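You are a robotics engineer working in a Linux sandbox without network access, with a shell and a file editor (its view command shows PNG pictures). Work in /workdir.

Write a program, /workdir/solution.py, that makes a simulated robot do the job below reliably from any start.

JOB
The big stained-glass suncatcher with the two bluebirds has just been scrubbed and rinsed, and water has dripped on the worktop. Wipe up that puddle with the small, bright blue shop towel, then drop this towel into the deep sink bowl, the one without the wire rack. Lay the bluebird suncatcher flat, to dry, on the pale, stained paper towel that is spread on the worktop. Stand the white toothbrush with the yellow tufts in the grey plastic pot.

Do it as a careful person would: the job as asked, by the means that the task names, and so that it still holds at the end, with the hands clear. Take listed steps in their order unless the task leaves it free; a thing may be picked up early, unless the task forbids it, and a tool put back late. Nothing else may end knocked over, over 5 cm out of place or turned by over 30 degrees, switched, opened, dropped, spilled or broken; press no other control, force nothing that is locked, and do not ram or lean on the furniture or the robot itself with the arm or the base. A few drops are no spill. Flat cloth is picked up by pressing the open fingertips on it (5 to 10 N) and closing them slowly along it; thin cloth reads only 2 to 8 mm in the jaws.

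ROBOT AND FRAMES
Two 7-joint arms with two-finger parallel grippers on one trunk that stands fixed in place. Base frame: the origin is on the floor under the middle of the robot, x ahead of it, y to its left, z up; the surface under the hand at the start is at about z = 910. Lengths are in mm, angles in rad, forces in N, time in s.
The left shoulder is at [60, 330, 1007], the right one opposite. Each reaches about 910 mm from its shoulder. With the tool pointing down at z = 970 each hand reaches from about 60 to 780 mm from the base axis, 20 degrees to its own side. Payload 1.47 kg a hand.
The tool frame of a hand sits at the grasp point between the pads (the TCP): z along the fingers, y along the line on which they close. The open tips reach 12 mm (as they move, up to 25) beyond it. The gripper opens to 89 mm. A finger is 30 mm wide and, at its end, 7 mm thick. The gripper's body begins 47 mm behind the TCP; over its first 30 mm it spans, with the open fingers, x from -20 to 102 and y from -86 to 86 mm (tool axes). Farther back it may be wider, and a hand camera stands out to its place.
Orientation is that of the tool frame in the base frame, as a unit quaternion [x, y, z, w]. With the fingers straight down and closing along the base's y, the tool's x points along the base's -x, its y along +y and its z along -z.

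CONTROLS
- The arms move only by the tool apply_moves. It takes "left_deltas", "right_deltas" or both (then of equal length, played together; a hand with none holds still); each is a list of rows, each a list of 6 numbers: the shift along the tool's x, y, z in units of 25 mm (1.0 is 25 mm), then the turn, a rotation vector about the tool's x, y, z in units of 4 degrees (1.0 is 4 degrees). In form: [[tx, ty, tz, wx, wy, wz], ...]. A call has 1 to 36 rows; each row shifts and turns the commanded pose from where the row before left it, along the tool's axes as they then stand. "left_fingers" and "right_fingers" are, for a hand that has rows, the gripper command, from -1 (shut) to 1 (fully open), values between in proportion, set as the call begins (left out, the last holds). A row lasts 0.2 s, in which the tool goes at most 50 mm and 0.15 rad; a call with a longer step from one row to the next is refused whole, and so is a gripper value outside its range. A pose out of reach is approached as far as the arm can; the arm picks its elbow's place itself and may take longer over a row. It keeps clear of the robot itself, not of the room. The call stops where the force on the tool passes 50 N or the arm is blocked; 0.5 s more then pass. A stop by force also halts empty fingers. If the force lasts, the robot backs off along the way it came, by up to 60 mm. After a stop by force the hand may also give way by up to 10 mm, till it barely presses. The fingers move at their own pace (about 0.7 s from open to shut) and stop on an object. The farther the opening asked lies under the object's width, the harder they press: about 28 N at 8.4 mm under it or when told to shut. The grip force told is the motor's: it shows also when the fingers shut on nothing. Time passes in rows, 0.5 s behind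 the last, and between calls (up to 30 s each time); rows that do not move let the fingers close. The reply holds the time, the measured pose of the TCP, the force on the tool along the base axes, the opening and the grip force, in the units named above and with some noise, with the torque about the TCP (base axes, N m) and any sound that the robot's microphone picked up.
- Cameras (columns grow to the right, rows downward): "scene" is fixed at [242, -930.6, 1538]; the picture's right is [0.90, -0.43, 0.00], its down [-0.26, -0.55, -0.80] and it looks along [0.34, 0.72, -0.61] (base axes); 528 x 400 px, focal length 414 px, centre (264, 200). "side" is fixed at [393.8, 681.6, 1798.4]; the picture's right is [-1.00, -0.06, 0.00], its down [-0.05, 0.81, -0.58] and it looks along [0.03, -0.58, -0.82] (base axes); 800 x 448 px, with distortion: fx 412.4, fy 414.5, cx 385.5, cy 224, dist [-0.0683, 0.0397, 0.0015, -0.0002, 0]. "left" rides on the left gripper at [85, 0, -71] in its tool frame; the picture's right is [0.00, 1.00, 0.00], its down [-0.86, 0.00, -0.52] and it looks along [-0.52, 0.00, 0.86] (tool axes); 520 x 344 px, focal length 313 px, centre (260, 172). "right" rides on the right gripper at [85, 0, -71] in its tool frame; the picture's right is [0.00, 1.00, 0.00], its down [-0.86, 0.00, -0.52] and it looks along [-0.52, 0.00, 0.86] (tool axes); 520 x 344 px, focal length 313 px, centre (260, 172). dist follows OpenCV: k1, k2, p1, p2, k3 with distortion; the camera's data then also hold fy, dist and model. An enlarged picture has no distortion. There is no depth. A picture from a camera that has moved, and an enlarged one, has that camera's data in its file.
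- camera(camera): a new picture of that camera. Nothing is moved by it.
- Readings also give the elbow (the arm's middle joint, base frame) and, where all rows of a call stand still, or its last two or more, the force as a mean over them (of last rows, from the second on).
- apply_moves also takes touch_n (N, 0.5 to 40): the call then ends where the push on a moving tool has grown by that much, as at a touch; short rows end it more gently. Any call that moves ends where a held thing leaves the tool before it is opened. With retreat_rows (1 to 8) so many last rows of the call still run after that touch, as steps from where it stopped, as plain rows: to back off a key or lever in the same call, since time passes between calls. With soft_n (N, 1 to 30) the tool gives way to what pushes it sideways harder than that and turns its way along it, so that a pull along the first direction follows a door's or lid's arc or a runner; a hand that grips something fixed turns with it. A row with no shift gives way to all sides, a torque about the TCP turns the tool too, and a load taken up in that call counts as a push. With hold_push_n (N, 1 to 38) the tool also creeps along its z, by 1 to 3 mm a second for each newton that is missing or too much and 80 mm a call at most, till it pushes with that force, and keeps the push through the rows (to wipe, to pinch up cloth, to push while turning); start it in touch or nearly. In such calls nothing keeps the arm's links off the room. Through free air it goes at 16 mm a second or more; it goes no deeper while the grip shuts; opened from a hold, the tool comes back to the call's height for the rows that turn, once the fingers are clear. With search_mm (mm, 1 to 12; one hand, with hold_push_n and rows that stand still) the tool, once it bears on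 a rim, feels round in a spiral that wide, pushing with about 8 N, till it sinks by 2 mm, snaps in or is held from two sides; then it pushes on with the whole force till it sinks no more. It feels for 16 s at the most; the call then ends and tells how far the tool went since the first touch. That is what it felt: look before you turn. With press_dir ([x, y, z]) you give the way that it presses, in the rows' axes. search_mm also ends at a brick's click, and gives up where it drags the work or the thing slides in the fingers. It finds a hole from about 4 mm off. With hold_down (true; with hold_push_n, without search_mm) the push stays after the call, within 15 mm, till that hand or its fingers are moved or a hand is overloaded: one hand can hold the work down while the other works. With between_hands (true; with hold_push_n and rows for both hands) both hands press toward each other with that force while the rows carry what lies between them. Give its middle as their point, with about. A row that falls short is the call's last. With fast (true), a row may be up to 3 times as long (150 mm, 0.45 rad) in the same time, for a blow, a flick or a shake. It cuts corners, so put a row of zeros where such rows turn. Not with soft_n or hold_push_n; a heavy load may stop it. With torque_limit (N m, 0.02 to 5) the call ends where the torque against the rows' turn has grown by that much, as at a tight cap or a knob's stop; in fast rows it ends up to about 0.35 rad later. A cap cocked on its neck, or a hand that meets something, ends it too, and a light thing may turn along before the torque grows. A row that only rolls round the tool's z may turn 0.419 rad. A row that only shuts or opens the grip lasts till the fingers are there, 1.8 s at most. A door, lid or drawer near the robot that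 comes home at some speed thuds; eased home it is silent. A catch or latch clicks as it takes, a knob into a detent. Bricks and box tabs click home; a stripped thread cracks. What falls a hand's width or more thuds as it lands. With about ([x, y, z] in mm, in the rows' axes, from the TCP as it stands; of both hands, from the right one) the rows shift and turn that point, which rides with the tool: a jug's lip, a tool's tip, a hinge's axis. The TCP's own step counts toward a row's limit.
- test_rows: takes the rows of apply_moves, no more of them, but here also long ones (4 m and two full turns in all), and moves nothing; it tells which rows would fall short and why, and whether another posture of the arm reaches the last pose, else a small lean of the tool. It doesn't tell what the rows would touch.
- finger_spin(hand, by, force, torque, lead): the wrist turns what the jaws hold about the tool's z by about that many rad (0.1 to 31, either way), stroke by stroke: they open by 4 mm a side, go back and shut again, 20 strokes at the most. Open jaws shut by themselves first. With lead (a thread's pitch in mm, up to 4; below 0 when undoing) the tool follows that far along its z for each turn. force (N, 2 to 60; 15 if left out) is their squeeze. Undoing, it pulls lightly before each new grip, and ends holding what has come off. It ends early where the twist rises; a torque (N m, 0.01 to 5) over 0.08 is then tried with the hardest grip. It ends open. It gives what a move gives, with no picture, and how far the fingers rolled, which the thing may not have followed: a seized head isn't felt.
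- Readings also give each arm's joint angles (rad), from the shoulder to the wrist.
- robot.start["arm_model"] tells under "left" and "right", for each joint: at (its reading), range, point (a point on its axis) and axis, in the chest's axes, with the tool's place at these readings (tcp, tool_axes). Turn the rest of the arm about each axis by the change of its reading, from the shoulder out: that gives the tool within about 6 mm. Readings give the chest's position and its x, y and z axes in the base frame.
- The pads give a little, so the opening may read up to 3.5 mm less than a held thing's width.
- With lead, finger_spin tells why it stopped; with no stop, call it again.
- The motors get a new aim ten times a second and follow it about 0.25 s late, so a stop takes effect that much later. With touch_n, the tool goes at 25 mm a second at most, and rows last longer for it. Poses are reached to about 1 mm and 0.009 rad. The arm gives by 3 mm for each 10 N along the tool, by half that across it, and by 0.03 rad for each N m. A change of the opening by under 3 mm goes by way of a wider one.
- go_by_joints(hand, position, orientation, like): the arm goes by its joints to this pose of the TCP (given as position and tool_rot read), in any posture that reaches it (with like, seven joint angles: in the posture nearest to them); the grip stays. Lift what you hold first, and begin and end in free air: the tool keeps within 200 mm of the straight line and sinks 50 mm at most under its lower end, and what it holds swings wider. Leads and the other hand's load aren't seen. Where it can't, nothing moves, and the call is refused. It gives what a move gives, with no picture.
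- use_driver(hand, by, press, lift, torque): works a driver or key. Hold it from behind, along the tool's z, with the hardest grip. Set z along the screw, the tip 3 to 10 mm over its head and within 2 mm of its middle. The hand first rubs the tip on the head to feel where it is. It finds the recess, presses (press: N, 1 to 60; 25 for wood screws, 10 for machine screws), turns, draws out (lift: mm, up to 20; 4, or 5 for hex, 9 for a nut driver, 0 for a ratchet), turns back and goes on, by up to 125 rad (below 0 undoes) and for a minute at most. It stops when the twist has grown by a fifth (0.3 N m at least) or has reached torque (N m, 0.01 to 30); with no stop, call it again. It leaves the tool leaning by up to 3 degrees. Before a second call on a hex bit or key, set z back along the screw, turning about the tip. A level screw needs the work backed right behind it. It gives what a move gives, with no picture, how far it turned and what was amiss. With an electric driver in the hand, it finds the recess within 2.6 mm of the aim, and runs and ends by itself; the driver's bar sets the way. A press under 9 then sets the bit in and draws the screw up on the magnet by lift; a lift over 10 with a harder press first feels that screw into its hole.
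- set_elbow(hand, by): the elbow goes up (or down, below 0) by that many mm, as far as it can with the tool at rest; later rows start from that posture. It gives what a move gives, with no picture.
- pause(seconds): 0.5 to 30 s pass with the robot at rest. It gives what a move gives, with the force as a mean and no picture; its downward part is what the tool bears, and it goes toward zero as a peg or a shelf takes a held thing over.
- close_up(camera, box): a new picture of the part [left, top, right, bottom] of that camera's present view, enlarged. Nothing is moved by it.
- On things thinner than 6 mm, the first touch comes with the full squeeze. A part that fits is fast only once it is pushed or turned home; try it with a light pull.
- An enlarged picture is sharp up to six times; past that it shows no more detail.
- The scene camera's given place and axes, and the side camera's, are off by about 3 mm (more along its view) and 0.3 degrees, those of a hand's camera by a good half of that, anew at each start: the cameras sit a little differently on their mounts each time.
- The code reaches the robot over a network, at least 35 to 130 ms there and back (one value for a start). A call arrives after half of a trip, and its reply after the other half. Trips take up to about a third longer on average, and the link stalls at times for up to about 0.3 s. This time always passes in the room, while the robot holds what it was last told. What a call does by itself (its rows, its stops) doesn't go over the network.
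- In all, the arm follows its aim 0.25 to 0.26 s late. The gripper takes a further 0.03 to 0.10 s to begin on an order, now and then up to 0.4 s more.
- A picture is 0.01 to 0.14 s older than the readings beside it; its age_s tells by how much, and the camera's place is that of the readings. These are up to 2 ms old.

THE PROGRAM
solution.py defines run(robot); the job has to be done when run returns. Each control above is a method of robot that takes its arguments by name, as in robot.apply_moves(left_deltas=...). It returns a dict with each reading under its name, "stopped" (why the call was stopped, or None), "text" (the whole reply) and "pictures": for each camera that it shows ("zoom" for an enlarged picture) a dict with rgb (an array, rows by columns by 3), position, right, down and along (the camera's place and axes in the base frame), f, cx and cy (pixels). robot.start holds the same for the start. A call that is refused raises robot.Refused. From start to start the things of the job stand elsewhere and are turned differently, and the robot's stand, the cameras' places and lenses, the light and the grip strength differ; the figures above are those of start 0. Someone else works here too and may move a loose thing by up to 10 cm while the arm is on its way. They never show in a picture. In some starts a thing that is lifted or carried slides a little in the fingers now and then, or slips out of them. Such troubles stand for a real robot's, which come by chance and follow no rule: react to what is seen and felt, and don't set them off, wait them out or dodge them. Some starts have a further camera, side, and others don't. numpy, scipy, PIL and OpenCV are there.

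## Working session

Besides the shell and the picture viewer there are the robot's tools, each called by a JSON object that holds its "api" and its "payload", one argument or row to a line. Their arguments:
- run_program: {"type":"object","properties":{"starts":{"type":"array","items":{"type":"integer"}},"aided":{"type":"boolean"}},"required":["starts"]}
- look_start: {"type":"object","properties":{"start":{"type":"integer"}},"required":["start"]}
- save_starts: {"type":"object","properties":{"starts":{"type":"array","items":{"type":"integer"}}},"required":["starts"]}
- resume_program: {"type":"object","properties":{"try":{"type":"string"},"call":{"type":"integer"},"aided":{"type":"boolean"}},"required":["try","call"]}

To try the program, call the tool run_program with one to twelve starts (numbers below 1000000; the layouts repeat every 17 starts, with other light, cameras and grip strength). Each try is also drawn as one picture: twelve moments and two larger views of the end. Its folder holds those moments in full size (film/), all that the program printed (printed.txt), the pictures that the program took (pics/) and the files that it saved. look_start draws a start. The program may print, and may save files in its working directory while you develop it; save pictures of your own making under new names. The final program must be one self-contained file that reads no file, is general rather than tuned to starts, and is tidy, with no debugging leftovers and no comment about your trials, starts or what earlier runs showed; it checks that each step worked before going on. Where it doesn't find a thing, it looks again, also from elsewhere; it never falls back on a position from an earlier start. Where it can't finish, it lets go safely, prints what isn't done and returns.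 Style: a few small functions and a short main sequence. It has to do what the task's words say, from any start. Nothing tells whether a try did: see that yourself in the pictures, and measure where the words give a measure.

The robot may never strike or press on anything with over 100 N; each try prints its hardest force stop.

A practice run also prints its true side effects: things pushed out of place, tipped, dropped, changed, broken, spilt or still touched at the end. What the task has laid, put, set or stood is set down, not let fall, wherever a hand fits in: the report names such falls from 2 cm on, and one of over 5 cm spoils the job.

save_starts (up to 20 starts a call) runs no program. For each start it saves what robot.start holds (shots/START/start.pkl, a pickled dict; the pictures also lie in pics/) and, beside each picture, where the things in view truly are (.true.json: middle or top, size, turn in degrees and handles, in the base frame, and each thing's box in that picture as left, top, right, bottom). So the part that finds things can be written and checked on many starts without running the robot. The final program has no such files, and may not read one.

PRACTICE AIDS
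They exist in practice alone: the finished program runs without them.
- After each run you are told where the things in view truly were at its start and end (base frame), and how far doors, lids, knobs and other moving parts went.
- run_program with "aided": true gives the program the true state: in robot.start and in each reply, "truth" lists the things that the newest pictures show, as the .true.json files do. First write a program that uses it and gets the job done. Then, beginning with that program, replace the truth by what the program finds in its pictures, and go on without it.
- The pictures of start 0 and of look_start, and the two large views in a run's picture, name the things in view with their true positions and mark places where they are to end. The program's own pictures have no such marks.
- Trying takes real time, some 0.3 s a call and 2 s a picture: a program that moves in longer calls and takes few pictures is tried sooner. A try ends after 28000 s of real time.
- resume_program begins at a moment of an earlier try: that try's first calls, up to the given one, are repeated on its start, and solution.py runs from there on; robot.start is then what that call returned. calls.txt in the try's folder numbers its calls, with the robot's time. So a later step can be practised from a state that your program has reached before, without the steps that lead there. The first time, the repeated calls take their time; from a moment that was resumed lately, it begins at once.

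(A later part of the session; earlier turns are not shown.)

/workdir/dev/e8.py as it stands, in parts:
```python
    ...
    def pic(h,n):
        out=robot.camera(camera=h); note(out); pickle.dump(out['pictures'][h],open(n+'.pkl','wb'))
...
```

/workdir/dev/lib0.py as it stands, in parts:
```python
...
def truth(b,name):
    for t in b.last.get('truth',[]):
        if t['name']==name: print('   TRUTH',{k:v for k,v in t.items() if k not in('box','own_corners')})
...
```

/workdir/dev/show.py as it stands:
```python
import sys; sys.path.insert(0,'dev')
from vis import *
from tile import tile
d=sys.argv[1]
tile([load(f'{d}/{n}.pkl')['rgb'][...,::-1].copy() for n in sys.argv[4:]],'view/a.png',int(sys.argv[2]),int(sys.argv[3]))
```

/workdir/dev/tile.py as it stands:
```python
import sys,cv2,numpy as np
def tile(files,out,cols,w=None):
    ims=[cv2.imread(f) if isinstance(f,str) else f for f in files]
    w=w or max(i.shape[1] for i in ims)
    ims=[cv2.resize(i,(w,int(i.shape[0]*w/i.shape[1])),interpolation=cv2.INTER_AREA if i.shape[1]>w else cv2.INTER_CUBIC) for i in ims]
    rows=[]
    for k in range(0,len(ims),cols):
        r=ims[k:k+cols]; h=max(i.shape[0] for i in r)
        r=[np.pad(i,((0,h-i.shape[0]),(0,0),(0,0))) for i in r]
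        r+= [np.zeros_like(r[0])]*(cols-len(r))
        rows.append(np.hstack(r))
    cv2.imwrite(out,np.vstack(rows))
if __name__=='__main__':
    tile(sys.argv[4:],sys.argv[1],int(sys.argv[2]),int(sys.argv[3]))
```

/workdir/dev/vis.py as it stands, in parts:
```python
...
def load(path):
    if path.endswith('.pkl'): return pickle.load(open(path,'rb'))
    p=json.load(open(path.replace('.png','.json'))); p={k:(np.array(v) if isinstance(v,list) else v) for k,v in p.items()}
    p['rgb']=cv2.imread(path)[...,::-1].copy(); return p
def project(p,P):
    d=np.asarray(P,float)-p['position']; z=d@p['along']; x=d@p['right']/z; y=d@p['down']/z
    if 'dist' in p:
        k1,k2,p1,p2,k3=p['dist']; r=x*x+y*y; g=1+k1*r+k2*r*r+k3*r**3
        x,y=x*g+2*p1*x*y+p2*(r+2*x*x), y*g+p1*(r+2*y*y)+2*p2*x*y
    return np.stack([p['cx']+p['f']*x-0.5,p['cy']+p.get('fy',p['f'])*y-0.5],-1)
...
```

{"api": "run_program", "payload": {
  "starts": [17,18,19,20,22,24,26,27,28,30,31,33],
  "aided": true
}}

```text
start 17: the program ran to its end; ended at 49 s after 34 calls; force stops 0; side effects: none; picture: runs/010_start17/film.png
truly, at the start (base frame, mm): shop towel middle [861.0, -64.0, 919.0], its own corners [[791.0, 14.0, 916.0], [796.0, -148.0, 922.0], [934.0, -127.0, 937.0], [931.0, 10.0, 925.0]], 82% lying open; deep sink bowl top [525.0, -410.0, 692.0], turned -90.0 degrees; bluebird suncatcher middle [663.0, -282.0, 923.0], turned -88.0 degrees; stained paper towel middle [635.0, 45.0, 911.0], its own corners [[493.0, 155.0, 910.0], [499.0, -72.0, 911.0], [777.0, -65.0, 912.0], [771.0, 162.0, 911.0]], 100% lying open; yellow tufted toothbrush middle [346.0, 140.0, 916.0], turned -91.0 degrees; brush pot top [373.0, 447.0, 914.0], turned 73.0 degrees; brush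 pot middle [373.0, 447.0, 960.0], turned 73.0 degrees; towel unit drawer middle [464.0, 30.0, 788.0], slid to 0.0 (shut 0.0, open 475.0); heart suncatcher middle [543.0, 470.0, 912.0], turned -82.0 degrees
truly, at the end (base frame, mm): shop towel middle [861.0, -64.0, 919.0], its own corners [[791.0, 14.0, 916.0], [796.0, -148.0, 922.0], [934.0, -127.0, 937.0], [931.0, 10.0, 925.0]], 82% lying open; deep sink bowl top [525.0, -410.0, 692.0], turned -90.0 degrees; bluebird suncatcher middle [663.0, -282.0, 923.0], turned -88.0 degrees; stained paper towel middle [635.0, 45.0, 911.0], its own corners [[493.0, 155.0, 910.0], [499.0, -72.0, 911.0], [777.0, -65.0, 912.0], [771.0, 162.0, 911.0]], 100% lying open; yellow tufted toothbrush middle [346.0, 140.0, 916.0], turned -91.0 degrees; brush pot top [373.0, 447.0, 914.0], turned 73.0 degrees; brush pot middle [373.0, 447.0, 960.0], turned 73.0 degrees; mixer tap spout middle [702.0, -475.0, 1188.0], turned to 0.0 degrees (shut 0.0, open 60.0); heart suncatcher middle [543.0, 470.0, 912.0], turned -82.0 degrees; leaf suncatcher middle [569.0, 584.0, 912.0], turned -96.0 degrees; supply unit drawer middle [464.0, 430.0, 788.0], slid to 0.0 (shut 0.0, open 475.0)
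truly, parts that move: towel unit drawer slides from 0 (shut) to 475 (open) mm: 0 at the start, 0 to 0 on the way, 0 at the end; mixer tap spout turns from 0 (shut) to 60 (open) degrees: 0 at the start, 0 to 0 on the way, 0 at the end; tap lever turns from 0 (shut) to 40 (open) degrees: 0 at the start, 0 to 0 on the way, 0 at the end; supply unit drawer slides from 0 (shut) to 475 (open) mm: 0 at the start, 0 to 0 on the way, 0 at the end

start 18: the program ran to its end; ended at 47 s after 34 calls; force stops 0; side effects: none; picture: runs/010_start18/film.png
truly, at the start (base frame, mm): shop towel middle [911.0, -114.0, 919.0], its own corners [[841.0, -36.0, 916.0], [846.0, -198.0, 922.0], [984.0, -177.0, 937.0], [981.0, -40.0, 925.0]], 82% lying open; deep sink bowl top [575.0, -460.0, 692.0], turned -90.0 degrees; bluebird suncatcher middle [713.0, -332.0, 923.0], turned -88.0 degrees; stained paper towel middle [685.0, -5.0, 911.0], its own corners [[543.0, 105.0, 910.0], [549.0, -122.0, 911.0], [827.0, -115.0, 912.0], [821.0, 112.0, 911.0]], 100% lying open; yellow tufted toothbrush middle [396.0, 90.0, 916.0], turned -91.0 degrees; brush pot top [415.0, 426.0, 914.0], turned -62.0 degrees; brush pot middle [415.0, 426.0, 960.0], turned -62.0 degrees
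truly, at the end (base frame, mm): shop towel middle [911.0, -114.0, 919.0], its own corners [[841.0, -36.0, 916.0], [846.0, -198.0, 922.0], [984.0, -177.0, 937.0], [981.0, -40.0, 925.0]], 82% lying open; deep sink bowl top [575.0, -460.0, 692.0], turned -90.0 degrees; bluebird suncatcher middle [713.0, -332.0, 923.0], turned -88.0 degrees; stained paper towel middle [685.0, -5.0, 911.0], its own corners [[543.0, 105.0, 910.0], [549.0, -122.0, 911.0], [827.0, -115.0, 912.0], [821.0, 112.0, 911.0]], 100% lying open; yellow tufted toothbrush middle [396.0, 90.0, 916.0], turned -91.0 degrees; brush pot top [415.0, 426.0, 914.0], turned -62.0 degrees; brush pot middle [415.0, 426.0, 960.0], turned -62.0 degrees; heart suncatcher middle [593.0, 420.0, 912.0], turned -82.0 degrees; leaf suncatcher middle [619.0, 534.0, 912.0], turned -96.0 degrees; mixer tap spout middle [752.0, -525.0, 1188.0], turned to 0.0 degrees (shut 0.0, open 60.0)
truly, parts that move: mixer tap spout turns from 0 (shut) to 60 (open) degrees: 0 at the start, 0 to 0 on the way, 0 at the end; tap lever turns from 0 (shut) to 40 (open) degrees: 0 at the start, 0 to 0 on the way, 0 at the end

start 19: the program ran to its end; ended at 48 s after 34 calls; force stops 0; side effects: none; picture: runs/010_start19/film.png
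truly, at the start (base frame, mm): shop towel middle [861.0, -64.0, 919.0], its own corners [[791.0, 14.0, 916.0], [796.0, -148.0, 922.0], [934.0, -127.0, 937.0], [931.0, 10.0, 925.0]], 82% lying open; deep sink bowl top [525.0, -410.0, 692.0], turned -90.0 degrees; bluebird suncatcher middle [663.0, -282.0, 923.0], turned -88.0 degrees; stained paper towel middle [635.0, 45.0, 911.0], its own corners [[493.0, 155.0, 910.0], [499.0, -72.0, 911.0], [777.0, -65.0, 912.0], [771.0, 162.0, 911.0]], 100% lying open; yellow tufted toothbrush middle [346.0, 140.0, 916.0], turned -91.0 degrees; brush pot top [427.0, 193.0, 914.0], turned -179.0 degrees; brush pot middle [427.0, 193.0, 960.0], turned -179.0 degrees; towel unit drawer middle [464.0, 30.0, 788.0], slid to 0.0 (shut 0.0, open 475.0)
truly, at the end (base frame, mm): shop towel middle [861.0, -64.0, 919.0], its own corners [[791.0, 14.0, 916.0], [796.0, -148.0, 922.0], [934.0, -127.0, 937.0], [931.0, 10.0, 925.0]], 82% lying open; deep sink bowl top [525.0, -410.0, 692.0], turned -90.0 degrees; bluebird suncatcher middle [663.0, -282.0, 923.0], turned -88.0 degrees; stained paper towel middle [635.0, 45.0, 911.0], its own corners [[493.0, 155.0, 910.0], [499.0, -72.0, 911.0], [777.0, -65.0, 912.0], [771.0, 162.0, 911.0]], 100% lying open; yellow tufted toothbrush middle [346.0, 140.0, 916.0], turned -91.0 degrees; brush pot top [427.0, 193.0, 914.0], turned -179.0 degrees; brush pot middle [427.0, 193.0, 960.0], turned -179.0 degrees; mixer tap spout middle [702.0, -475.0, 1188.0], turned to 0.0 degrees (shut 0.0, open 60.0); heart suncatcher middle [543.0, 470.0, 912.0], turned -82.0 degrees; towel unit drawer middle [464.0, 30.0, 788.0], slid to 0.0 (shut 0.0, open 475.0); supply unit drawer middle [464.0, 430.0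, 788.0], slid to 0.0 (shut 0.0, open 475.0)
truly, parts that move: towel unit drawer slides from 0 (shut) to 475 (open) mm: 0 at the start, 0 to 0 on the way, 0 at the end; mixer tap spout turns from 0 (shut) to 60 (open) degrees: 0 at the start, 0 to 0 on the way, 0 at the end; tap lever turns from 0 (shut) to 40 (open) degrees: 0 at the start, 0 to 0 on the way, 0 at the end; supply unit drawer slides from 0 (shut) to 475 (open) mm: 0 at the start, 0 to 0 on the way, 0 at the end

start 20: the program ran to its end; ended at 47 s after 34 calls; force stops 0; side effects: none; picture: runs/010_start20/film.png
truly, at the start (base frame, mm): shop towel middle [861.0, -64.0, 919.0], its own corners [[791.0, 14.0, 916.0], [796.0, -148.0, 922.0], [934.0, -127.0, 937.0], [931.0, 10.0, 925.0]], 82% lying open; deep sink bowl top [525.0, -410.0, 692.0], turned -90.0 degrees; bluebird suncatcher middle [663.0, -282.0, 923.0], turned -88.0 degrees; stained paper towel middle [635.0, 45.0, 911.0], its own corners [[493.0, 155.0, 910.0], [499.0, -72.0, 911.0], [777.0, -65.0, 912.0], [771.0, 162.0, 911.0]], 100% lying open; yellow tufted toothbrush middle [346.0, 140.0, 916.0], turned -91.0 degrees; brush pot top [564.0, 302.0, 914.0], turned -50.0 degrees; brush pot middle [564.0, 302.0, 960.0], turned -50.0 degrees; towel unit drawer middle [464.0, 30.0, 788.0], slid to 0.0 (shut 0.0, open 475.0)
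truly, at the end (base frame, mm): shop towel middle [861.0, -64.0, 919.0], its own corners [[791.0, 14.0, 916.0], [796.0, -148.0, 922.0], [934.0, -127.0, 937.0], [931.0, 10.0, 925.0]], 82% lying open; deep sink bowl top [525.0, -410.0, 692.0], turned -90.0 degrees; bluebird suncatcher middle [663.0, -282.0, 923.0], turned -88.0 degrees; stained paper towel middle [635.0, 45.0, 911.0], its own corners [[493.0, 155.0, 910.0], [499.0, -72.0, 911.0], [777.0, -65.0, 912.0], [771.0, 162.0, 911.0]], 100% lying open; yellow tufted toothbrush middle [346.0, 140.0, 916.0], turned -91.0 degrees; brush pot top [564.0, 302.0, 914.0], turned -50.0 degrees; brush pot middle [564.0, 302.0, 960.0], turned -50.0 degrees; heart suncatcher middle [543.0, 470.0, 912.0], turned -82.0 degrees; mixer tap spout middle [702.0, -475.0, 1188.0], turned to 0.0 degrees (shut 0.0, open 60.0); star suncatcher middle [697.0, 473.0, 912.0], turned -76.0 degrees; leaf suncatcher middle [569.0, 584.0, 912.0], turned -96.0 degrees; supply unit drawer middle [464.0, 430.0, 788.0], slid to 0.0 (shut 0.0, open 475.0); patina bottle cap middle [885.0, 200.0, 1053.0], turned -100.0 degrees; polish dish middle [860.0, 300.0, 933.0], turned -90.0 degrees; polish bottle cap middle [880.0, 130.0, 1053.0], turned -85.0 degrees; patina bottle middle [885.0, 200.0, 984.0], turned -100.0 degrees
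truly, parts that move: towel unit drawer slides from 0 (shut) to 475 (open) mm: 0 at the start, 0 to 0 on the way, 0 at the end; mixer tap spout turns from 0 (shut) to 60 (open) degrees: 0 at the start, 0 to 0 on the way, 0 at the end; tap lever turns from 0 (shut) to 40 (open) degrees: 0 at the start, 0 to 0 on the way, 0 at the end; supply unit drawer slides from 0 (shut) to 475 (open) mm: 0 at the start, 0 to 0 on the way, 0 at the end

start 22: the program ran to its end; ended at 48 s after 34 calls; force stops 0; side effects: none; picture: runs/010_start22/film.png
truly, at the start (base frame, mm): shop towel middle [861.0, -64.0, 919.0], its own corners [[791.0, 14.0, 916.0], [796.0, -148.0, 922.0], [934.0, -127.0, 937.0], [931.0, 10.0, 925.0]], 82% lying open; deep sink bowl top [525.0, -410.0, 692.0], turned -90.0 degrees; bluebird suncatcher middle [663.0, -282.0, 923.0], turned -88.0 degrees; stained paper towel middle [635.0, 45.0, 911.0], its own corners [[493.0, 155.0, 910.0], [499.0, -72.0, 911.0], [777.0, -65.0, 912.0], [771.0, 162.0, 911.0]], 100% lying open; yellow tufted toothbrush middle [346.0, 140.0, 916.0], turned -91.0 degrees; brush pot top [488.0, 219.0, 914.0], turned 34.0 degrees; brush pot middle [488.0, 219.0, 960.0], turned 34.0 degrees
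truly, at the end (base frame, mm): shop towel middle [861.0, -64.0, 919.0], its own corners [[791.0, 14.0, 916.0], [796.0, -148.0, 922.0], [934.0, -127.0, 937.0], [931.0, 10.0, 925.0]], 82% lying open; deep sink bowl top [525.0, -410.0, 692.0], turned -90.0 degrees; bluebird suncatcher middle [663.0, -282.0, 923.0], turned -88.0 degrees; stained paper towel middle [635.0, 45.0, 911.0], its own corners [[493.0, 155.0, 910.0], [499.0, -72.0, 911.0], [777.0, -65.0, 912.0], [771.0, 162.0, 911.0]], 100% lying open; yellow tufted toothbrush middle [346.0, 140.0, 916.0], turned -91.0 degrees; brush pot top [488.0, 219.0, 914.0], turned 34.0 degrees; brush pot middle [488.0, 219.0, 960.0], turned 34.0 degrees; mixer tap spout middle [702.0, -475.0, 1188.0], turned to 0.0 degrees (shut 0.0, open 60.0); heart suncatcher middle [543.0, 470.0, 912.0], turned -82.0 degrees; star suncatcher middle [697.0, 473.0, 912.0], turned -76.0 degrees
truly, parts that move: mixer tap spout turns from 0 (shut) to 60 (open) degrees: 0 at the start, 0 to 0 on the way, 0 at the end; tap lever turns from 0 (shut) to 40 (open) degrees: 0 at the start, 0 to 0 on the way, 0 at the end

start 24: the program ran to its end; ended at 47 s after 34 calls; force stops 0; side effects: none; picture: runs/010_start24/film.png
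truly, at the start (base frame, mm): shop towel middle [861.0, -14.0, 919.0], its own corners [[791.0, 64.0, 916.0], [796.0, -98.0, 922.0], [934.0, -76.0, 937.0], [931.0, 60.0, 925.0]], 82% lying open; deep sink bowl top [525.0, -360.0, 692.0], turned -90.0 degrees; bluebird suncatcher middle [663.0, -232.0, 923.0], turned -88.0 degrees; stained paper towel middle [635.0, 95.0, 911.0], its own corners [[493.0, 205.0, 910.0], [499.0, -22.0, 911.0], [777.0, -15.0, 912.0], [771.0, 212.0, 911.0]], 100% lying open; yellow tufted toothbrush middle [346.0, 190.0, 916.0], turned -91.0 degrees; brush pot top [253.0, 407.0, 914.0], turned -87.0 degrees; brush pot middle [253.0, 407.0, 960.0], turned -87.0 degrees; towel unit drawer middle [464.0, 80.0, 788.0], slid to 0.0 (shut 0.0, open 475.0)
truly, at the end (base frame, mm): shop towel middle [861.0, -14.0, 919.0], its own corners [[791.0, 64.0, 916.0], [796.0, -98.0, 922.0], [934.0, -76.0, 937.0], [931.0, 60.0, 925.0]], 82% lying open; deep sink bowl top [525.0, -360.0, 692.0], turned -90.0 degrees; bluebird suncatcher middle [663.0, -232.0, 923.0], turned -88.0 degrees; stained paper towel middle [635.0, 95.0, 911.0], its own corners [[493.0, 205.0, 910.0], [499.0, -22.0, 911.0], [777.0, -15.0, 912.0], [771.0, 212.0, 911.0]], 100% lying open; yellow tufted toothbrush middle [346.0, 190.0, 916.0], turned -91.0 degrees; brush pot top [253.0, 407.0, 914.0], turned -87.0 degrees; brush pot middle [253.0, 407.0, 960.0], turned -87.0 degrees; mixer tap spout middle [702.0, -425.0, 1188.0], turned to 0.0 degrees (shut 0.0, open 60.0); heart suncatcher middle [543.0, 520.0, 912.0], turned -82.0 degrees; supply unit drawer middle [464.0, 480.0, 788.0], slid to 0.0 (shut 0.0, open 475.0); leaf suncatcher middle [569.0, 635.0, 912.0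], turned -96.0 degrees
truly, parts that move: towel unit drawer slides from 0 (shut) to 475 (open) mm: 0 at the start, 0 to 0 on the way, 0 at the end; mixer tap spout turns from 0 (shut) to 60 (open) degrees: 0 at the start, 0 to 0 on the way, 0 at the end; tap lever turns from 0 (shut) to 40 (open) degrees: 0 at the start, 0 to 0 on the way, 0 at the end; supply unit drawer slides from 0 (shut) to 475 (open) mm: 0 at the start, 0 to 0 on the way, 0 at the end

start 26: the program ran to its end; ended at 47 s after 34 calls; force stops 0; side effects: none; picture: runs/010_start26/film.png
truly, at the start (base frame, mm): shop towel middle [861.0, -114.0, 919.0], its own corners [[791.0, -36.0, 916.0], [796.0, -198.0, 922.0], [934.0, -177.0, 937.0], [931.0, -40.0, 925.0]], 82% lying open; deep sink bowl top [525.0, -460.0, 692.0], turned -90.0 degrees; bluebird suncatcher middle [663.0, -332.0, 923.0], turned -88.0 degrees; stained paper towel middle [635.0, -5.0, 911.0], its own corners [[493.0, 105.0, 910.0], [499.0, -122.0, 911.0], [777.0, -115.0, 912.0], [771.0, 112.0, 911.0]], 100% lying open; yellow tufted toothbrush middle [346.0, 90.0, 916.0], turned -91.0 degrees; brush pot top [732.0, 288.0, 914.0], turned -49.0 degrees; towel unit drawer middle [464.0, -20.0, 788.0], slid to 0.0 (shut 0.0, open 475.0); heart suncatcher middle [543.0, 420.0, 912.0], turned -82.0 degrees; brush pot middle [732.0, 288.0, 960.0], turned -49.0 degrees
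truly, at the end (base frame, mm): shop towel middle [861.0, -114.0, 919.0], its own corners [[791.0, -36.0, 916.0], [796.0, -198.0, 922.0], [934.0, -177.0, 937.0], [931.0, -40.0, 925.0]], 82% lying open; deep sink bowl top [525.0, -460.0, 692.0], turned -90.0 degrees; bluebird suncatcher middle [663.0, -332.0, 923.0], turned -88.0 degrees; stained paper towel middle [635.0, -5.0, 911.0], its own corners [[493.0, 105.0, 910.0], [499.0, -122.0, 911.0], [777.0, -115.0, 912.0], [771.0, 112.0, 911.0]], 100% lying open; yellow tufted toothbrush middle [346.0, 90.0, 916.0], turned -91.0 degrees; brush pot top [732.0, 288.0, 914.0], turned -49.0 degrees; brush pot middle [732.0, 288.0, 960.0], turned -49.0 degrees; star suncatcher middle [697.0, 423.0, 912.0], turned -76.0 degrees; patina bottle cap middle [885.0, 150.0, 1053.0], turned -100.0 degrees; heart suncatcher middle [543.0, 420.0, 912.0], turned -82.0 degrees; polish dish middle [860.0, 250.0, 933.0], turned -90.0 degrees; patina dish middle [865.0, 355.0, 933.0], turned -90.0 degrees; polish bottle cap middle [880.0, 80.0, 1053.0], turned -85.0 degrees; patina bottle middle [885.0, 150.0, 984.0], turned -100.0 degrees; mixer tap spout middle [702.0, -525.0, 1188.0], turned to 0.0 degrees (shut 0.0, open 60.0); wax tin lid middle [865.0, 465.0, 930.0], turned -90.0 degrees
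truly, parts that move: towel unit drawer slides from 0 (shut) to 475 (open) mm: 0 at the start, 0 to 0 on the way, 0 at the end; mixer tap spout turns from 0 (shut) to 60 (open) degrees: 0 at the start, 0 to 0 on the way, 0 at the end; tap lever turns from 0 (shut) to 40 (open) degrees: 0 at the start, 0 to 0 on the way, 0 at the end; supply unit drawer slides from 0 (shut) to 475 (open) mm: 0 at the start, 0 to 0 on the way, 0 at the end

start 27: the program ran to its end; ended at 48 s after 34 calls; force stops 0; side effects: none; picture: runs/010_start27/film.png
truly, at the start (base frame, mm): shop towel middle [861.0, -114.0, 919.0], its own corners [[791.0, -36.0, 916.0], [796.0, -198.0, 922.0], [934.0, -177.0, 937.0], [931.0, -40.0, 925.0]], 82% lying open; deep sink bowl top [525.0, -460.0, 692.0], turned -90.0 degrees; bluebird suncatcher middle [663.0, -332.0, 923.0], turned -88.0 degrees; stained paper towel middle [635.0, -5.0, 911.0], its own corners [[493.0, 105.0, 910.0], [499.0, -122.0, 911.0], [777.0, -115.0, 912.0], [771.0, 112.0, 911.0]], 100% lying open; yellow tufted toothbrush middle [346.0, 90.0, 916.0], turned -91.0 degrees; brush pot top [734.0, 301.0, 914.0], turned 0.0 degrees
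truly, at the end (base frame, mm): shop towel middle [861.0, -114.0, 919.0], its own corners [[791.0, -36.0, 916.0], [796.0, -198.0, 922.0], [934.0, -177.0, 937.0], [931.0, -40.0, 925.0]], 82% lying open; deep sink bowl top [525.0, -460.0, 692.0], turned -90.0 degrees; bluebird suncatcher middle [663.0, -332.0, 923.0], turned -88.0 degrees; stained paper towel middle [635.0, -5.0, 911.0], its own corners [[493.0, 105.0, 910.0], [499.0, -122.0, 911.0], [777.0, -115.0, 912.0], [771.0, 112.0, 911.0]], 100% lying open; yellow tufted toothbrush middle [346.0, 90.0, 916.0], turned -91.0 degrees; brush pot top [734.0, 301.0, 914.0], turned 0.0 degrees; brush pot middle [734.0, 301.0, 960.0], turned 0.0 degrees; star suncatcher middle [697.0, 423.0, 912.0], turned -76.0 degrees; patina bottle cap middle [885.0, 150.0, 1053.0], turned -100.0 degrees; heart suncatcher middle [543.0, 420.0, 912.0], turned -82.0 degrees; polish dish middle [860.0, 250.0, 933.0], turned -90.0 degrees; patina dish middle [865.0, 355.0, 933.0], turned -90.0 degrees; patina bottle middle [885.0, 150.0, 984.0], turned -100.0 degrees; polish bottle cap middle [880.0, 80.0, 1053.0], turned -85.0 degrees; wax tin lid middle [865.0, 465.0, 930.0], turned -90.0 degrees; mixer tap spout middle [702.0, -525.0, 1188.0], turned to 0.0 degrees (shut 0.0, open 60.0)
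truly, parts that move: mixer tap spout turns from 0 (shut) to 60 (open) degrees: 0 at the start, 0 to 0 on the way, 0 at the end; tap lever turns from 0 (shut) to 40 (open) degrees: 0 at the start, 0 to 0 on the way, 0 at the end

start 28: the program ran to its end; ended at 50 s after 34 calls; force stops 0; side effects: none; picture: runs/010_start28/film.png
truly, at the start (base frame, mm): shop towel middle [911.0, -64.0, 919.0], its own corners [[841.0, 14.0, 916.0], [846.0, -148.0, 922.0], [984.0, -127.0, 937.0], [981.0, 10.0, 925.0]], 82% lying open; deep sink bowl top [575.0, -410.0, 692.0], turned -90.0 degrees; bluebird suncatcher middle [713.0, -282.0, 923.0], turned -88.0 degrees; stained paper towel middle [685.0, 45.0, 911.0], its own corners [[543.0, 155.0, 910.0], [549.0, -72.0, 911.0], [827.0, -65.0, 912.0], [821.0, 162.0, 911.0]], 100% lying open; yellow tufted toothbrush middle [396.0, 140.0, 916.0], turned -91.0 degrees; brush pot top [681.0, 262.0, 914.0], turned -109.0 degrees; brush pot middle [681.0, 262.0, 960.0], turned -109.0 degrees; towel unit drawer middle [514.0, 30.0, 788.0], slid to 0.0 (shut 0.0, open 475.0)
truly, at the end (base frame, mm): shop towel middle [911.0, -64.0, 919.0], its own corners [[841.0, 14.0, 916.0], [846.0, -148.0, 922.0], [984.0, -127.0, 937.0], [981.0, 10.0, 925.0]], 82% lying open; deep sink bowl top [575.0, -410.0, 692.0], turned -90.0 degrees; bluebird suncatcher middle [713.0, -282.0, 923.0], turned -88.0 degrees; stained paper towel middle [685.0, 45.0, 911.0], its own corners [[543.0, 155.0, 910.0], [549.0, -72.0, 911.0], [827.0, -65.0, 912.0], [821.0, 162.0, 911.0]], 100% lying open; yellow tufted toothbrush middle [396.0, 140.0, 916.0], turned -91.0 degrees; brush pot top [681.0, 262.0, 914.0],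 turned -109.0 degrees; brush pot middle [681.0, 262.0, 960.0], turned -109.0 degrees; heart suncatcher middle [593.0, 470.0, 912.0], turned -82.0 degrees; star suncatcher middle [747.0, 473.0, 912.0], turned -76.0 degrees; patina bottle cap middle [935.0, 200.0, 1053.0], turned -100.0 degrees; polish bottle cap middle [930.0, 130.0, 1053.0], turned -85.0 degrees; patina bottle middle [935.0, 200.0, 984.0], turned -100.0 degrees; polish dish middle [910.0, 300.0, 933.0], turned -90.0 degrees; mixer tap spout middle [752.0, -475.0, 1188.0], turned to 0.0 degrees (shut 0.0, open 60.0); polish bottle middle [930.0, 130.0, 984.0], turned -85.0 degrees; leaf suncatcher middle [619.0, 584.0, 912.0], turned -96.0 degrees
truly, parts that move: towel unit drawer slides from 0 (shut) to 475 (open) mm: 0 at the start, 0 to 0 on the way, 0 at the end; mixer tap spout turns from 0 (shut) to 60 (open) degrees: 0 at the start, 0 to 0 on the way, 0 at the end; tap lever turns from 0 (shut) to 40 (open) degrees: 0 at the start, 0 to 0 on the way, 0 at the end

start 30: the program ran to its end; ended at 48 s after 34 calls; force stops 0; side effects: none; picture: runs/010_start30/film.png
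truly, at the start (base frame, mm): shop towel middle [861.0, -114.0, 919.0], its own corners [[791.0, -36.0, 916.0], [796.0, -198.0, 922.0], [934.0, -177.0, 937.0], [931.0, -40.0, 925.0]], 82% lying open; deep sink bowl top [525.0, -460.0, 692.0], turned -90.0 degrees; bluebird suncatcher middle [663.0, -332.0, 923.0], turned -88.0 degrees; stained paper towel middle [635.0, -5.0, 911.0], its own corners [[493.0, 105.0, 910.0], [499.0, -122.0, 911.0], [777.0, -115.0, 912.0], [771.0, 112.0, 911.0]], 100% lying open; yellow tufted toothbrush middle [346.0, 90.0, 916.0], turned -91.0 degrees; brush pot top [570.0, 171.0, 914.0], turned 59.0 degrees; brush pot middle [570.0, 171.0, 960.0], turned 59.0 degrees; towel unit drawer middle [464.0, -20.0, 788.0], slid to 0.0 (shut 0.0, open 475.0); heart suncatcher middle [543.0, 420.0, 912.0], turned -82.0 degrees
truly, at the end (base frame, mm): shop towel middle [861.0, -114.0, 919.0], its own corners [[791.0, -36.0, 916.0], [796.0, -198.0, 922.0], [934.0, -177.0, 937.0], [931.0, -40.0, 925.0]], 82% lying open; deep sink bowl top [525.0, -460.0, 692.0], turned -90.0 degrees; bluebird suncatcher middle [663.0, -332.0, 923.0], turned -88.0 degrees; stained paper towel middle [635.0, -5.0, 911.0], its own corners [[493.0, 105.0, 910.0], [499.0, -122.0, 911.0], [777.0, -115.0, 912.0], [771.0, 112.0, 911.0]], 100% lying open; yellow tufted toothbrush middle [346.0, 90.0, 916.0], turned -91.0 degrees; brush pot top [570.0, 171.0, 914.0], turned 59.0 degrees; brush pot middle [570.0, 171.0, 960.0], turned 59.0 degrees; mixer tap spout middle [702.0, -525.0, 1188.0], turned to 0.0 degrees (shut 0.0, open 60.0); heart suncatcher middle [543.0, 420.0, 912.0], turned -82.0 degrees; star suncatcher middle [697.0, 423.0, 912.0], turned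 -76.0 degrees; patina bottle cap middle [885.0, 150.0, 1053.0], turned -100.0 degrees; polish bottle cap middle [880.0, 80.0, 1053.0], turned -85.0 degrees; towel unit drawer middle [464.0, -20.0, 788.0], slid to 0.0 (shut 0.0, open 475.0); patina bottle middle [885.0, 150.0, 984.0], turned -100.0 degrees; polish bottle middle [880.0, 80.0, 984.0], turned -85.0 degrees; polish dish middle [860.0, 250.0, 933.0], turned -90.0 degrees
truly, parts that move: towel unit drawer slides from 0 (shut) to 475 (open) mm: 0 at the start, 0 to 0 on the way, 0 at the end; mixer tap spout turns from 0 (shut) to 60 (open) degrees: 0 at the start, 0 to 0 on the way, 0 at the end; tap lever turns from 0 (shut) to 40 (open) degrees: 0 at the start, 0 to 0 on the way, 0 at the end

start 31: the program ran to its end; ended at 46 s after 34 calls; force stops 0; side effects: none; picture: runs/010_start31/film.png
truly, at the start (base frame, mm): shop towel middle [911.0, 86.0, 919.0], its own corners [[841.0, 164.0, 916.0], [846.0, 2.0, 922.0], [984.0, 23.0, 937.0], [981.0, 160.0, 925.0]], 82% lying open; deep sink bowl top [575.0, -260.0, 692.0], turned -90.0 degrees; bluebird suncatcher middle [713.0, -132.0, 923.0], turned -88.0 degrees; stained paper towel middle [685.0, 195.0, 911.0], its own corners [[543.0, 305.0, 910.0], [549.0, 78.0, 911.0], [827.0, 85.0, 912.0], [821.0, 312.0, 911.0]], 100% lying open; yellow tufted toothbrush middle [396.0, 290.0, 916.0], turned -91.0 degrees; brush pot top [496.0, 418.0, 914.0], turned 100.0 degrees; brush pot middle [496.0, 418.0, 960.0], turned 100.0 degrees
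truly, at the end (base frame, mm): shop towel middle [911.0, 86.0, 919.0], its own corners [[841.0, 164.0, 916.0], [846.0, 2.0, 922.0], [984.0, 23.0, 937.0], [981.0, 160.0, 925.0]], 82% lying open; deep sink bowl top [575.0, -260.0, 692.0], turned -90.0 degrees; bluebird suncatcher middle [713.0, -132.0, 923.0], turned -88.0 degrees; stained paper towel middle [685.0, 195.0, 911.0], its own corners [[543.0, 305.0, 910.0], [549.0, 78.0, 911.0], [827.0, 85.0, 912.0], [821.0, 312.0, 911.0]], 100% lying open; yellow tufted toothbrush middle [396.0, 290.0, 916.0], turned -91.0 degrees; brush pot top [496.0, 418.0, 914.0], turned 100.0 degrees; brush pot middle [496.0, 418.0, 960.0], turned 100.0 degrees; heart suncatcher middle [593.0, 620.0, 912.0], turned -82.0 degrees; mixer tap spout middle [752.0, -325.0, 1188.0], turned to 0.0 degrees (shut 0.0, open 60.0); supply unit drawer middle [514.0, 580.0, 788.0], slid to 0.0 (shut 0.0, open 475.0); bottle cap middle [536.0, -658.0, 939.0], turned -152.0 degrees; star suncatcher middle [747.0, 623.0, 912.0], turned -76.0 degrees; leaf suncatcher middle [619.0, 734.0, 912.0], turned -96.0 degrees; towel unit drawer middle [514.0, 180.0, 788.0], slid to 0.0 (shut 0.0, open 475.0)
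truly, parts that move: mixer tap spout turns from 0 (shut) to 60 (open) degrees: 0 at the start, 0 to 0 on the way, 0 at the end; tap lever turns from 0 (shut) to 40 (open) degrees: 0 at the start, 0 to 0 on the way, 0 at the end; towel unit drawer slides from 0 (shut) to 475 (open) mm: 0 at the start, 0 to 0 on the way, 0 at the end; supply unit drawer slides from 0 (shut) to 475 (open) mm: 0 at the start, 0 to 0 on the way, 0 at the end

start 33: the program ran to its end; ended at 49 s after 34 calls; force stops 0; side effects: none; picture: runs/010_start33/film.png
truly, at the start (base frame, mm): shop towel middle [911.0, -314.0, 919.0], its own corners [[841.0, -236.0, 916.0], [846.0, -398.0, 922.0], [984.0, -377.0, 937.0], [980.0, -240.0, 925.0]], 82% lying open; deep sink bowl top [575.0, -660.0, 692.0], turned -90.0 degrees; bluebird suncatcher middle [713.0, -532.0, 923.0], turned -88.0 degrees; stained paper towel middle [685.0, -205.0, 911.0], its own corners [[543.0, -95.0, 910.0], [549.0, -322.0, 911.0], [827.0, -315.0, 912.0], [821.0, -88.0, 911.0]], 100% lying open; yellow tufted toothbrush middle [396.0, -110.0, 916.0], turned -91.0 degrees; brush pot top [461.0, 125.0, 914.0], turned 64.0 degrees; brush pot middle [461.0, 125.0, 960.0], turned 64.0 degrees
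truly, at the end (base frame, mm): shop towel middle [911.0, -314.0, 919.0], its own corners [[841.0, -236.0, 916.0], [846.0, -398.0, 922.0], [984.0, -377.0, 937.0], [980.0, -240.0, 925.0]], 82% lying open; deep sink bowl top [575.0, -660.0, 692.0], turned -90.0 degrees; bluebird suncatcher middle [713.0, -532.0, 923.0], turned -88.0 degrees; stained paper towel middle [685.0, -205.0, 911.0], its own corners [[543.0, -95.0, 910.0], [549.0, -322.0, 911.0], [827.0, -315.0, 912.0], [821.0, -88.0, 911.0]], 100% lying open; yellow tufted toothbrush middle [396.0, -110.0, 916.0], turned -91.0 degrees; brush pot top [461.0, 125.0, 914.0], turned 64.0 degrees; brush pot middle [461.0, 125.0, 960.0], turned 64.0 degrees; heart suncatcher middle [593.0, 220.0, 912.0], turned -82.0 degrees; leaf suncatcher middle [619.0, 334.0, 912.0], turned -96.0 degrees; supply unit drawer middle [514.0, 180.0, 788.0], slid to 0.0 (shut 0.0, open 475.0); star suncatcher middle [747.0, 223.0, 912.0], turned -76.0 degrees
truly, parts that move: mixer tap spout turns from 0 (shut) to 60 (open) degrees: 0 at the start, 0 to 0 on the way, 0 at the end; tap lever turns from 0 (shut) to 40 (open) degrees: 0 at the start, 0 to 0 on the way, 0 at the end; towel unit drawer slides from 0 (shut) to 475 (open) mm: 0 at the start, 0 to 0 on the way, 0 at the end; supply unit drawer slides from 0 (shut) to 475 (open) mm: 0 at the start, 0 to 0 on the way, 0 at the end
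```

```bash
cd /workdir
cat > dev/stats.py <<'E'
import sys,glob; sys.path.insert(0,'dev')
from vis import *
def col(p,P,r=3):
    uv=project(p,P); u,v=np.round(uv).astype(int)
    if not(r<=u<520-r and r<=v<344-r): return None
    return p['rgb'][v-r:v+r+1,u-r:u+r+1].reshape(-1,3).mean(0).round().astype(int).tolist()
for d in sorted(glob.glob('runs/010_start*'))[:8]:
    T=pickle.load(open(d+'/truth.pkl','rb')); o=np.array(T['bluebird suncatcher']['centre'])-[663,-282,923]; o[2]=0
    for n in ['sv_left0','sv_right0','sv_right3','sun_top']:
        p=load(f'{d}/{n}.pkl'); hsv=cv2.cvtColor(cv2.blur(p['rgb'],(5,5)),cv2.COLOR_RGB2HSV)
        m=(hsv[...,0]>8)&(hsv[...,0]<25)&(hsv[...,1]>70)&(hsv[...,2]>70)
        print(d[-2:],n,'gran',np.median(cv2.blur(p['rgb'],(5,5))[m],0),'paper',col(p,o+[700,-30,911],8),'towel',col(p,o+[840,-110,915],5),'teal',col(p,o+[605,-225,925],1),'or',col(p,o+[599,-284,925],1),'heart',col(p,o+[653,-282,925],1),'navy',col(p,o+[690,-135,925],1))
E
python3 dev/stats.py | sed 's/, /,/g; s/\. / /g' | awk 'NR%4!=3'
```

```text
17 sv_left0 gran [136  98  51.] paper [175,168,162] towel [59,110,154] teal [5,102,109] or None heart None navy [2,24,51]
17 sv_right0 gran [132 100  57.] paper [162,164,166] towel [47,102,152] teal [2,102,114] or [162,98,2] heart [107,17,24] navy [4,25,51]
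17 sun_top gran [127  97  52.] paper [164,167,168] towel [49,105,155] teal [41,107,119] or [157,94,4] heart [104,9,16] navy [1,25,54]
18 sv_left0 gran [152 111  64.] paper [182,176,177] towel [70,126,182] teal None or None heart None navy [3,25,54]
18 sv_right0 gran [142 107  63.] paper [172,172,176] towel [58,115,172] teal [1,103,119] or [168,100,0] heart [112,9,19] navy [29,43,67]
18 sun_top gran [125  94  52.] paper [163,162,166] towel [44,93,142] teal [40,105,119] or [157,92,2] heart [104,9,17] navy [1,24,53]
19 sv_left0 gran [134 102  58.] paper [170,171,171] towel [58,111,161] teal [1,100,112] or None heart None navy [13,30,55]
19 sv_right0 gran [148 113  67.] paper [183,186,191] towel [58,118,177] teal [4,115,132] or [183,112,5] heart [125,21,29] navy [10,33,65]
19 sun_top gran [145 111  64.] paper [182,186,191] towel [56,113,170] teal [51,123,139] or [178,109,7] heart [118,23,31] navy [2,31,63]
20 sv_left0 gran [137 101  55.] paper [177,175,174] towel [59,114,165] teal [1,107,118] or None heart None navy [3,24,53]
20 sv_right0 gran [168 127  74.] paper [204,205,207] towel [62,125,186] teal [2,125,140] or [198,119,4] heart [129,22,29] navy [12,38,72]
20 sun_top gran [149 112  63.] paper [193,194,196] towel [55,114,170] teal [47,123,138] or [181,109,3] heart [121,17,26] navy [2,31,64]
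22 sv_left0 gran [149 103  56.] paper [191,176,171] towel [68,117,163] teal [13,103,112] or None heart [117,5,12] navy [2,25,51]
22 sv_right0 gran [139 102  58.] paper [173,169,167] towel [54,105,152] teal [2,100,112] or [166,96,4] heart [110,4,13] navy [5,27,53]
22 sun_top gran [135  99  55.] paper [177,172,171] towel [55,108,156] teal [49,112,121] or [164,95,4] heart [112,11,17] navy [3,26,53]
24 sv_left0 gran [149 107  58.] paper [192,183,176] towel [60,114,160] teal [3,105,113] or [178,102,0] heart [120,19,23] navy [4,26,53]
24 sv_right0 gran [145 108  61.] paper [177,175,173] towel [52,109,159] teal [23,109,120] or [171,102,13] heart [116,7,15] navy [22,39,60]
24 sun_top gran [143 107  57.] paper [187,184,182] towel [53,111,162] teal [52,115,125] or [174,103,3] heart [120,15,22] navy [2,28,56]
26 sv_left0 gran [184 135  77.] paper [228,217,209] towel [85,151,206] teal None or None heart None navy [18,38,61]
26 sv_right0 gran [158 120  71.] paper [191,192,193] towel [65,127,185] teal [3,118,131] or [186,112,6] heart [124,8,18] navy [10,32,61]
26 sun_top gran [169 129  74.] paper [225,227,228] towel [68,134,196] teal [64,142,157] or [202,123,19] heart [140,15,25] navy [3,35,71]
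27 sv_left0 gran [135 112  69.] paper [167,182,191] towel [59,120,181] teal None or None heart None navy [2,27,60]
27 sv_right0 gran [132 100  59.] paper [165,169,173] towel [53,107,161] teal [2,101,116] or [163,99,3] heart [107,4,14] navy [5,27,56]
27 sun_top gran [140 107  60.] paper [181,185,190] towel [58,116,175] teal [53,120,137] or [174,107,6] heart [119,12,21] navy [2,30,62]
```

```bash
cd /workdir; cat > dev/fing.py <<'E'
import sys,glob; sys.path.insert(0,'dev')
from vis import *
from tile import tile
acc=[]
for d in sorted(glob.glob('runs/010_start*')):
    for n in ['sv_left0','sv_left1','sv_left2','brush','start_left','puddle']:
        acc.append(load(f'{d}/{n}.pkl')['rgb'].max(2)<60)
m=np.mean(acc,0)
for v in (220,225,230,235,240,260,280,300,320,343):
    r=np.flatnonzero(m[v]>0.3); L=r[r<260]; R=r[r>=260]
    print(v,(L.min(),L.max()) if len(L) else None,(R.min(),R.max()) if len(R) else None)
E
python3 dev/fing.py | sed 's/np.int64//g'
cat > dev/see0.py <<'E'
import numpy as np, cv2
from scipy import ndimage
TOP=910.
GRANITE=np.array([140.,105.,60.])
FINGER=np.array([[92,216],[130,216],[147,280],[136,344],[16,344]])
class View:
    def __init__(s,pic):
        s.eye=np.array(pic['position'],float); s.frame=np.array([pic['right'],pic['down'],pic['along']],float)
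        s.f=pic['f']; s.centre=np.array([pic['cx'],pic['cy']])-0.5
        rgb=np.asarray(pic['rgb']); soft=cv2.blur(rgb,(5,5)); h,sat,val=cv2.split(cv2.cvtColor(soft,cv2.COLOR_RGB2HSV))
        g=(h>8)&(h<25)&(sat>70)&(sat<200)&(val>70)
        gain=GRANITE/np.median(soft[g],0) if g.mean()>0.08 else np.ones(3)
        s.rgb=(rgb*gain).astype(np.float32)
        m=np.ones(rgb.shape[:2],np.uint8); cv2.fillPoly(m,[FINGER,FINGER*[-1,1]+[520,0]],0); s.valid=m
    def pixel(s,P):
        c=(np.asarray(P,float)-s.eye)@s.frame.T
        return np.where(c[...,2:]>1,s.centre+s.f*c[...,:2]/np.maximum(c[...,2:],1),-1e3)
    def sample(s,P,img=None):
        uv=s.pixel(P).astype(np.float32)
        return cv2.remap(s.rgb if img is None else img,uv,None,cv2.INTER_LINEAR), cv2.remap(s.valid,uv,None,cv2.INTER_NEAREST)>0
def grid(x0,x1,y0,y1,z,res):
    X,Y=np.meshgrid(np.arange(x1,x0,-res),np.arange(y1,y0,-res),indexing='ij'); return np.dstack([X,Y,np.full(X.shape,z)])
E
cat > dev/t1.py <<'E'
import sys,glob; sys.path.insert(0,'dev')
from vis import load
from see0 import *
from tile import tile
out=[]
for d in ['runs/010_start22','runs/010_start27']:
    V=[View(load(f'{d}/{n}.pkl')) for n in ['start_left','start_right']+[f'sv_{h}{k}' for h in ('left','right') for k in range(4)]]
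    G=grid(180,1020,-1000,800,TOP,2.)
    S=[v.sample(G) for v in V]
    I=np.array([s[0] for s in S]); M=np.array([s[1] for s in S])
    B=np.array([cv2.GaussianBlur(i,(0,0),2.5) for i in I])
    grey=B[...,2]/(B[...,0]+1)
    grey[~M]=9
    k=grey.argmin(0)
    best=np.take_along_axis(I,k[None,...,None],0)[0]*M.any(0)[...,None]
    g=np.clip((grey.min(0)-0.35)*500,0,255)
    out+=[np.clip(best[...,::-1],0,255).astype(np.uint8),cv2.applyColorMap(g.astype(np.uint8),cv2.COLORMAP_JET)]
tile(out,'view/a.png',2,800)
E
python3 dev/t1.py
```

```text
220 None ((513), (514))
225 ((110), (124)) ((396), (519))
230 ((102), (129)) ((388), (507))
235 ((99), (133)) ((386), (513))
240 ((96), (134)) ((385), (426))
260 ((83), (140)) ((376), (519))
280 ((67), (146)) ((374), (519))
300 ((53), (259)) ((260), (519))
320 ((40), (259)) ((260), (483))
343 ((3), (259)) ((260), (517))
```

View /workdir/view/a.png

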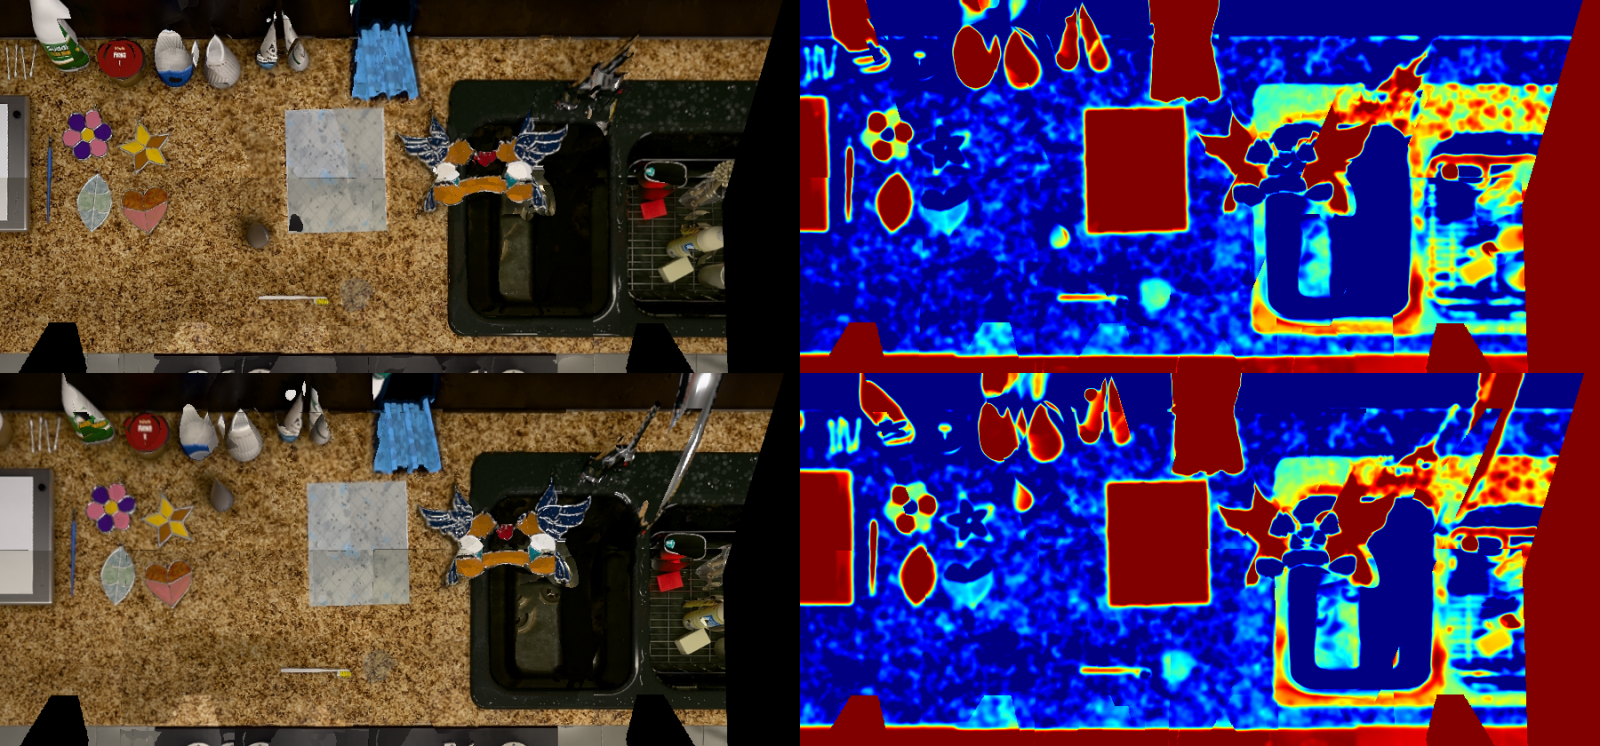

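```bash
cd /workdir; cat > dev/t2.py <<'E'
import sys,glob; sys.path.insert(0,'dev')
from vis import load
from see0 import *
import pickle
acc=[]
U,Vv=np.meshgrid(np.arange(210,-80,-.4),np.arange(210,-210,-.4),indexing='ij')
for d in sorted(glob.glob('runs/010_start*')):
    T=pickle.load(open(d+'/truth.pkl','rb')); c=np.array(T['bluebird suncatcher']['centre']); a=np.radians(2)
    P=np.dstack([c[0]+(U-67.5)*np.cos(a)-Vv*np.sin(a),c[1]+(U-67.5)*np.sin(a)+Vv*np.cos(a),np.full(U.shape,924.5)])
    im,ok=View(load(d+'/sun_top.pkl')).sample(P); acc.append(im)
im=np.clip(np.median(acc,0)*1.3,0,255).astype(np.uint8)[...,::-1].copy()
cv2.imwrite('view/sun_tpl.png',im)
o=im.copy()
for u in range(-60,210,20):
    r=int((210-u)/.4); cv2.line(o,(0,r),(im.shape[1],r),(0,255,0),1)
for v in range(-200,210,20):
    c=int((210-v)/.4); cv2.line(o,(c,0),(c,im.shape[0]),(0,255,0),1)
im=cv2.addWeighted(im,.75,o,.25,0)
for u in range(-60,210,20): cv2.putText(im,str(u),(0,int((210-u)/.4)),0,.4,(0,255,255),1)
for v in range(-200,210,20): cv2.putText(im,str(v),(int((210-v)/.4),10),0,.4,(0,255,255),1)
cv2.imwrite('view/a.png',im)
t=cv2.imread('view/sun_tpl.png')[...,::-1].astype(float)/1.3; R,G,B=t[...,0],t[...,1],t[...,2]
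for n,m in dict(red=(R>70)&(G<0.45*R)&(B<.5*R),teal=(G>70)&(R<0.65*G)&(B>.9*G)&(B<1.35*G),orange=(R>120)&(B<.22*R)&(G>.5*R)).items():
    m=cv2.morphologyEx(m.astype(np.uint8),cv2.MORPH_OPEN,np.ones((5,5)))
    for c in cv2.findContours(m,cv2.RETR_EXTERNAL,cv2.CHAIN_APPROX_NONE)[0]:
        if cv2.contourArea(c)>1500:
            M=cv2.moments(c); p=cv2.approxPolyDP(c,4,True)[:,0]
            print(n,round(M['m00']*.16),round(210-M['m01']/M['m00']*.4,1),round(210-M['m10']/M['m00']*.4,1),np.round(210-p[:,::-1]*.4).astype(int).tolist())
E
python3 dev/t2.py
```

```text
red 427 57.1 -0.5 [[68, -10], [64, -1], [68, 8], [60, 12], [50, 9], [44, 1], [50, -8], [58, -13], [64, -13]]
teal 892 8.3 -61.0 [[29, -57], [29, -52], [24, -48], [-12, -50], [-14, -52], [-10, -62], [8, -82], [11, -82], [19, -68]]
teal 883 9.1 61.1 [[31, 54], [18, 70], [12, 82], [8, 83], [-10, 59], [-12, 52], [26, 48]]
orange 378 -15.0 -91.0 [[-2, -98], [-5, -86], [-10, -77], [-13, -78], [-12, -84], [-17, -87], [-22, -83], [-28, -86], [-29, -95], [-26, -98], [-20, -92], [-20, -100], [-6, -100]]
orange 738 70.9 -54.9 [[92, -56], [89, -50], [78, -45], [72, -37], [67, -38], [66, -43], [53, -51], [60, -72], [72, -66], [86, -62]]
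orange 746 70.9 54.5 [[92, 54], [85, 63], [70, 66], [60, 72], [53, 51], [71, 37], [78, 44], [90, 51]]
```

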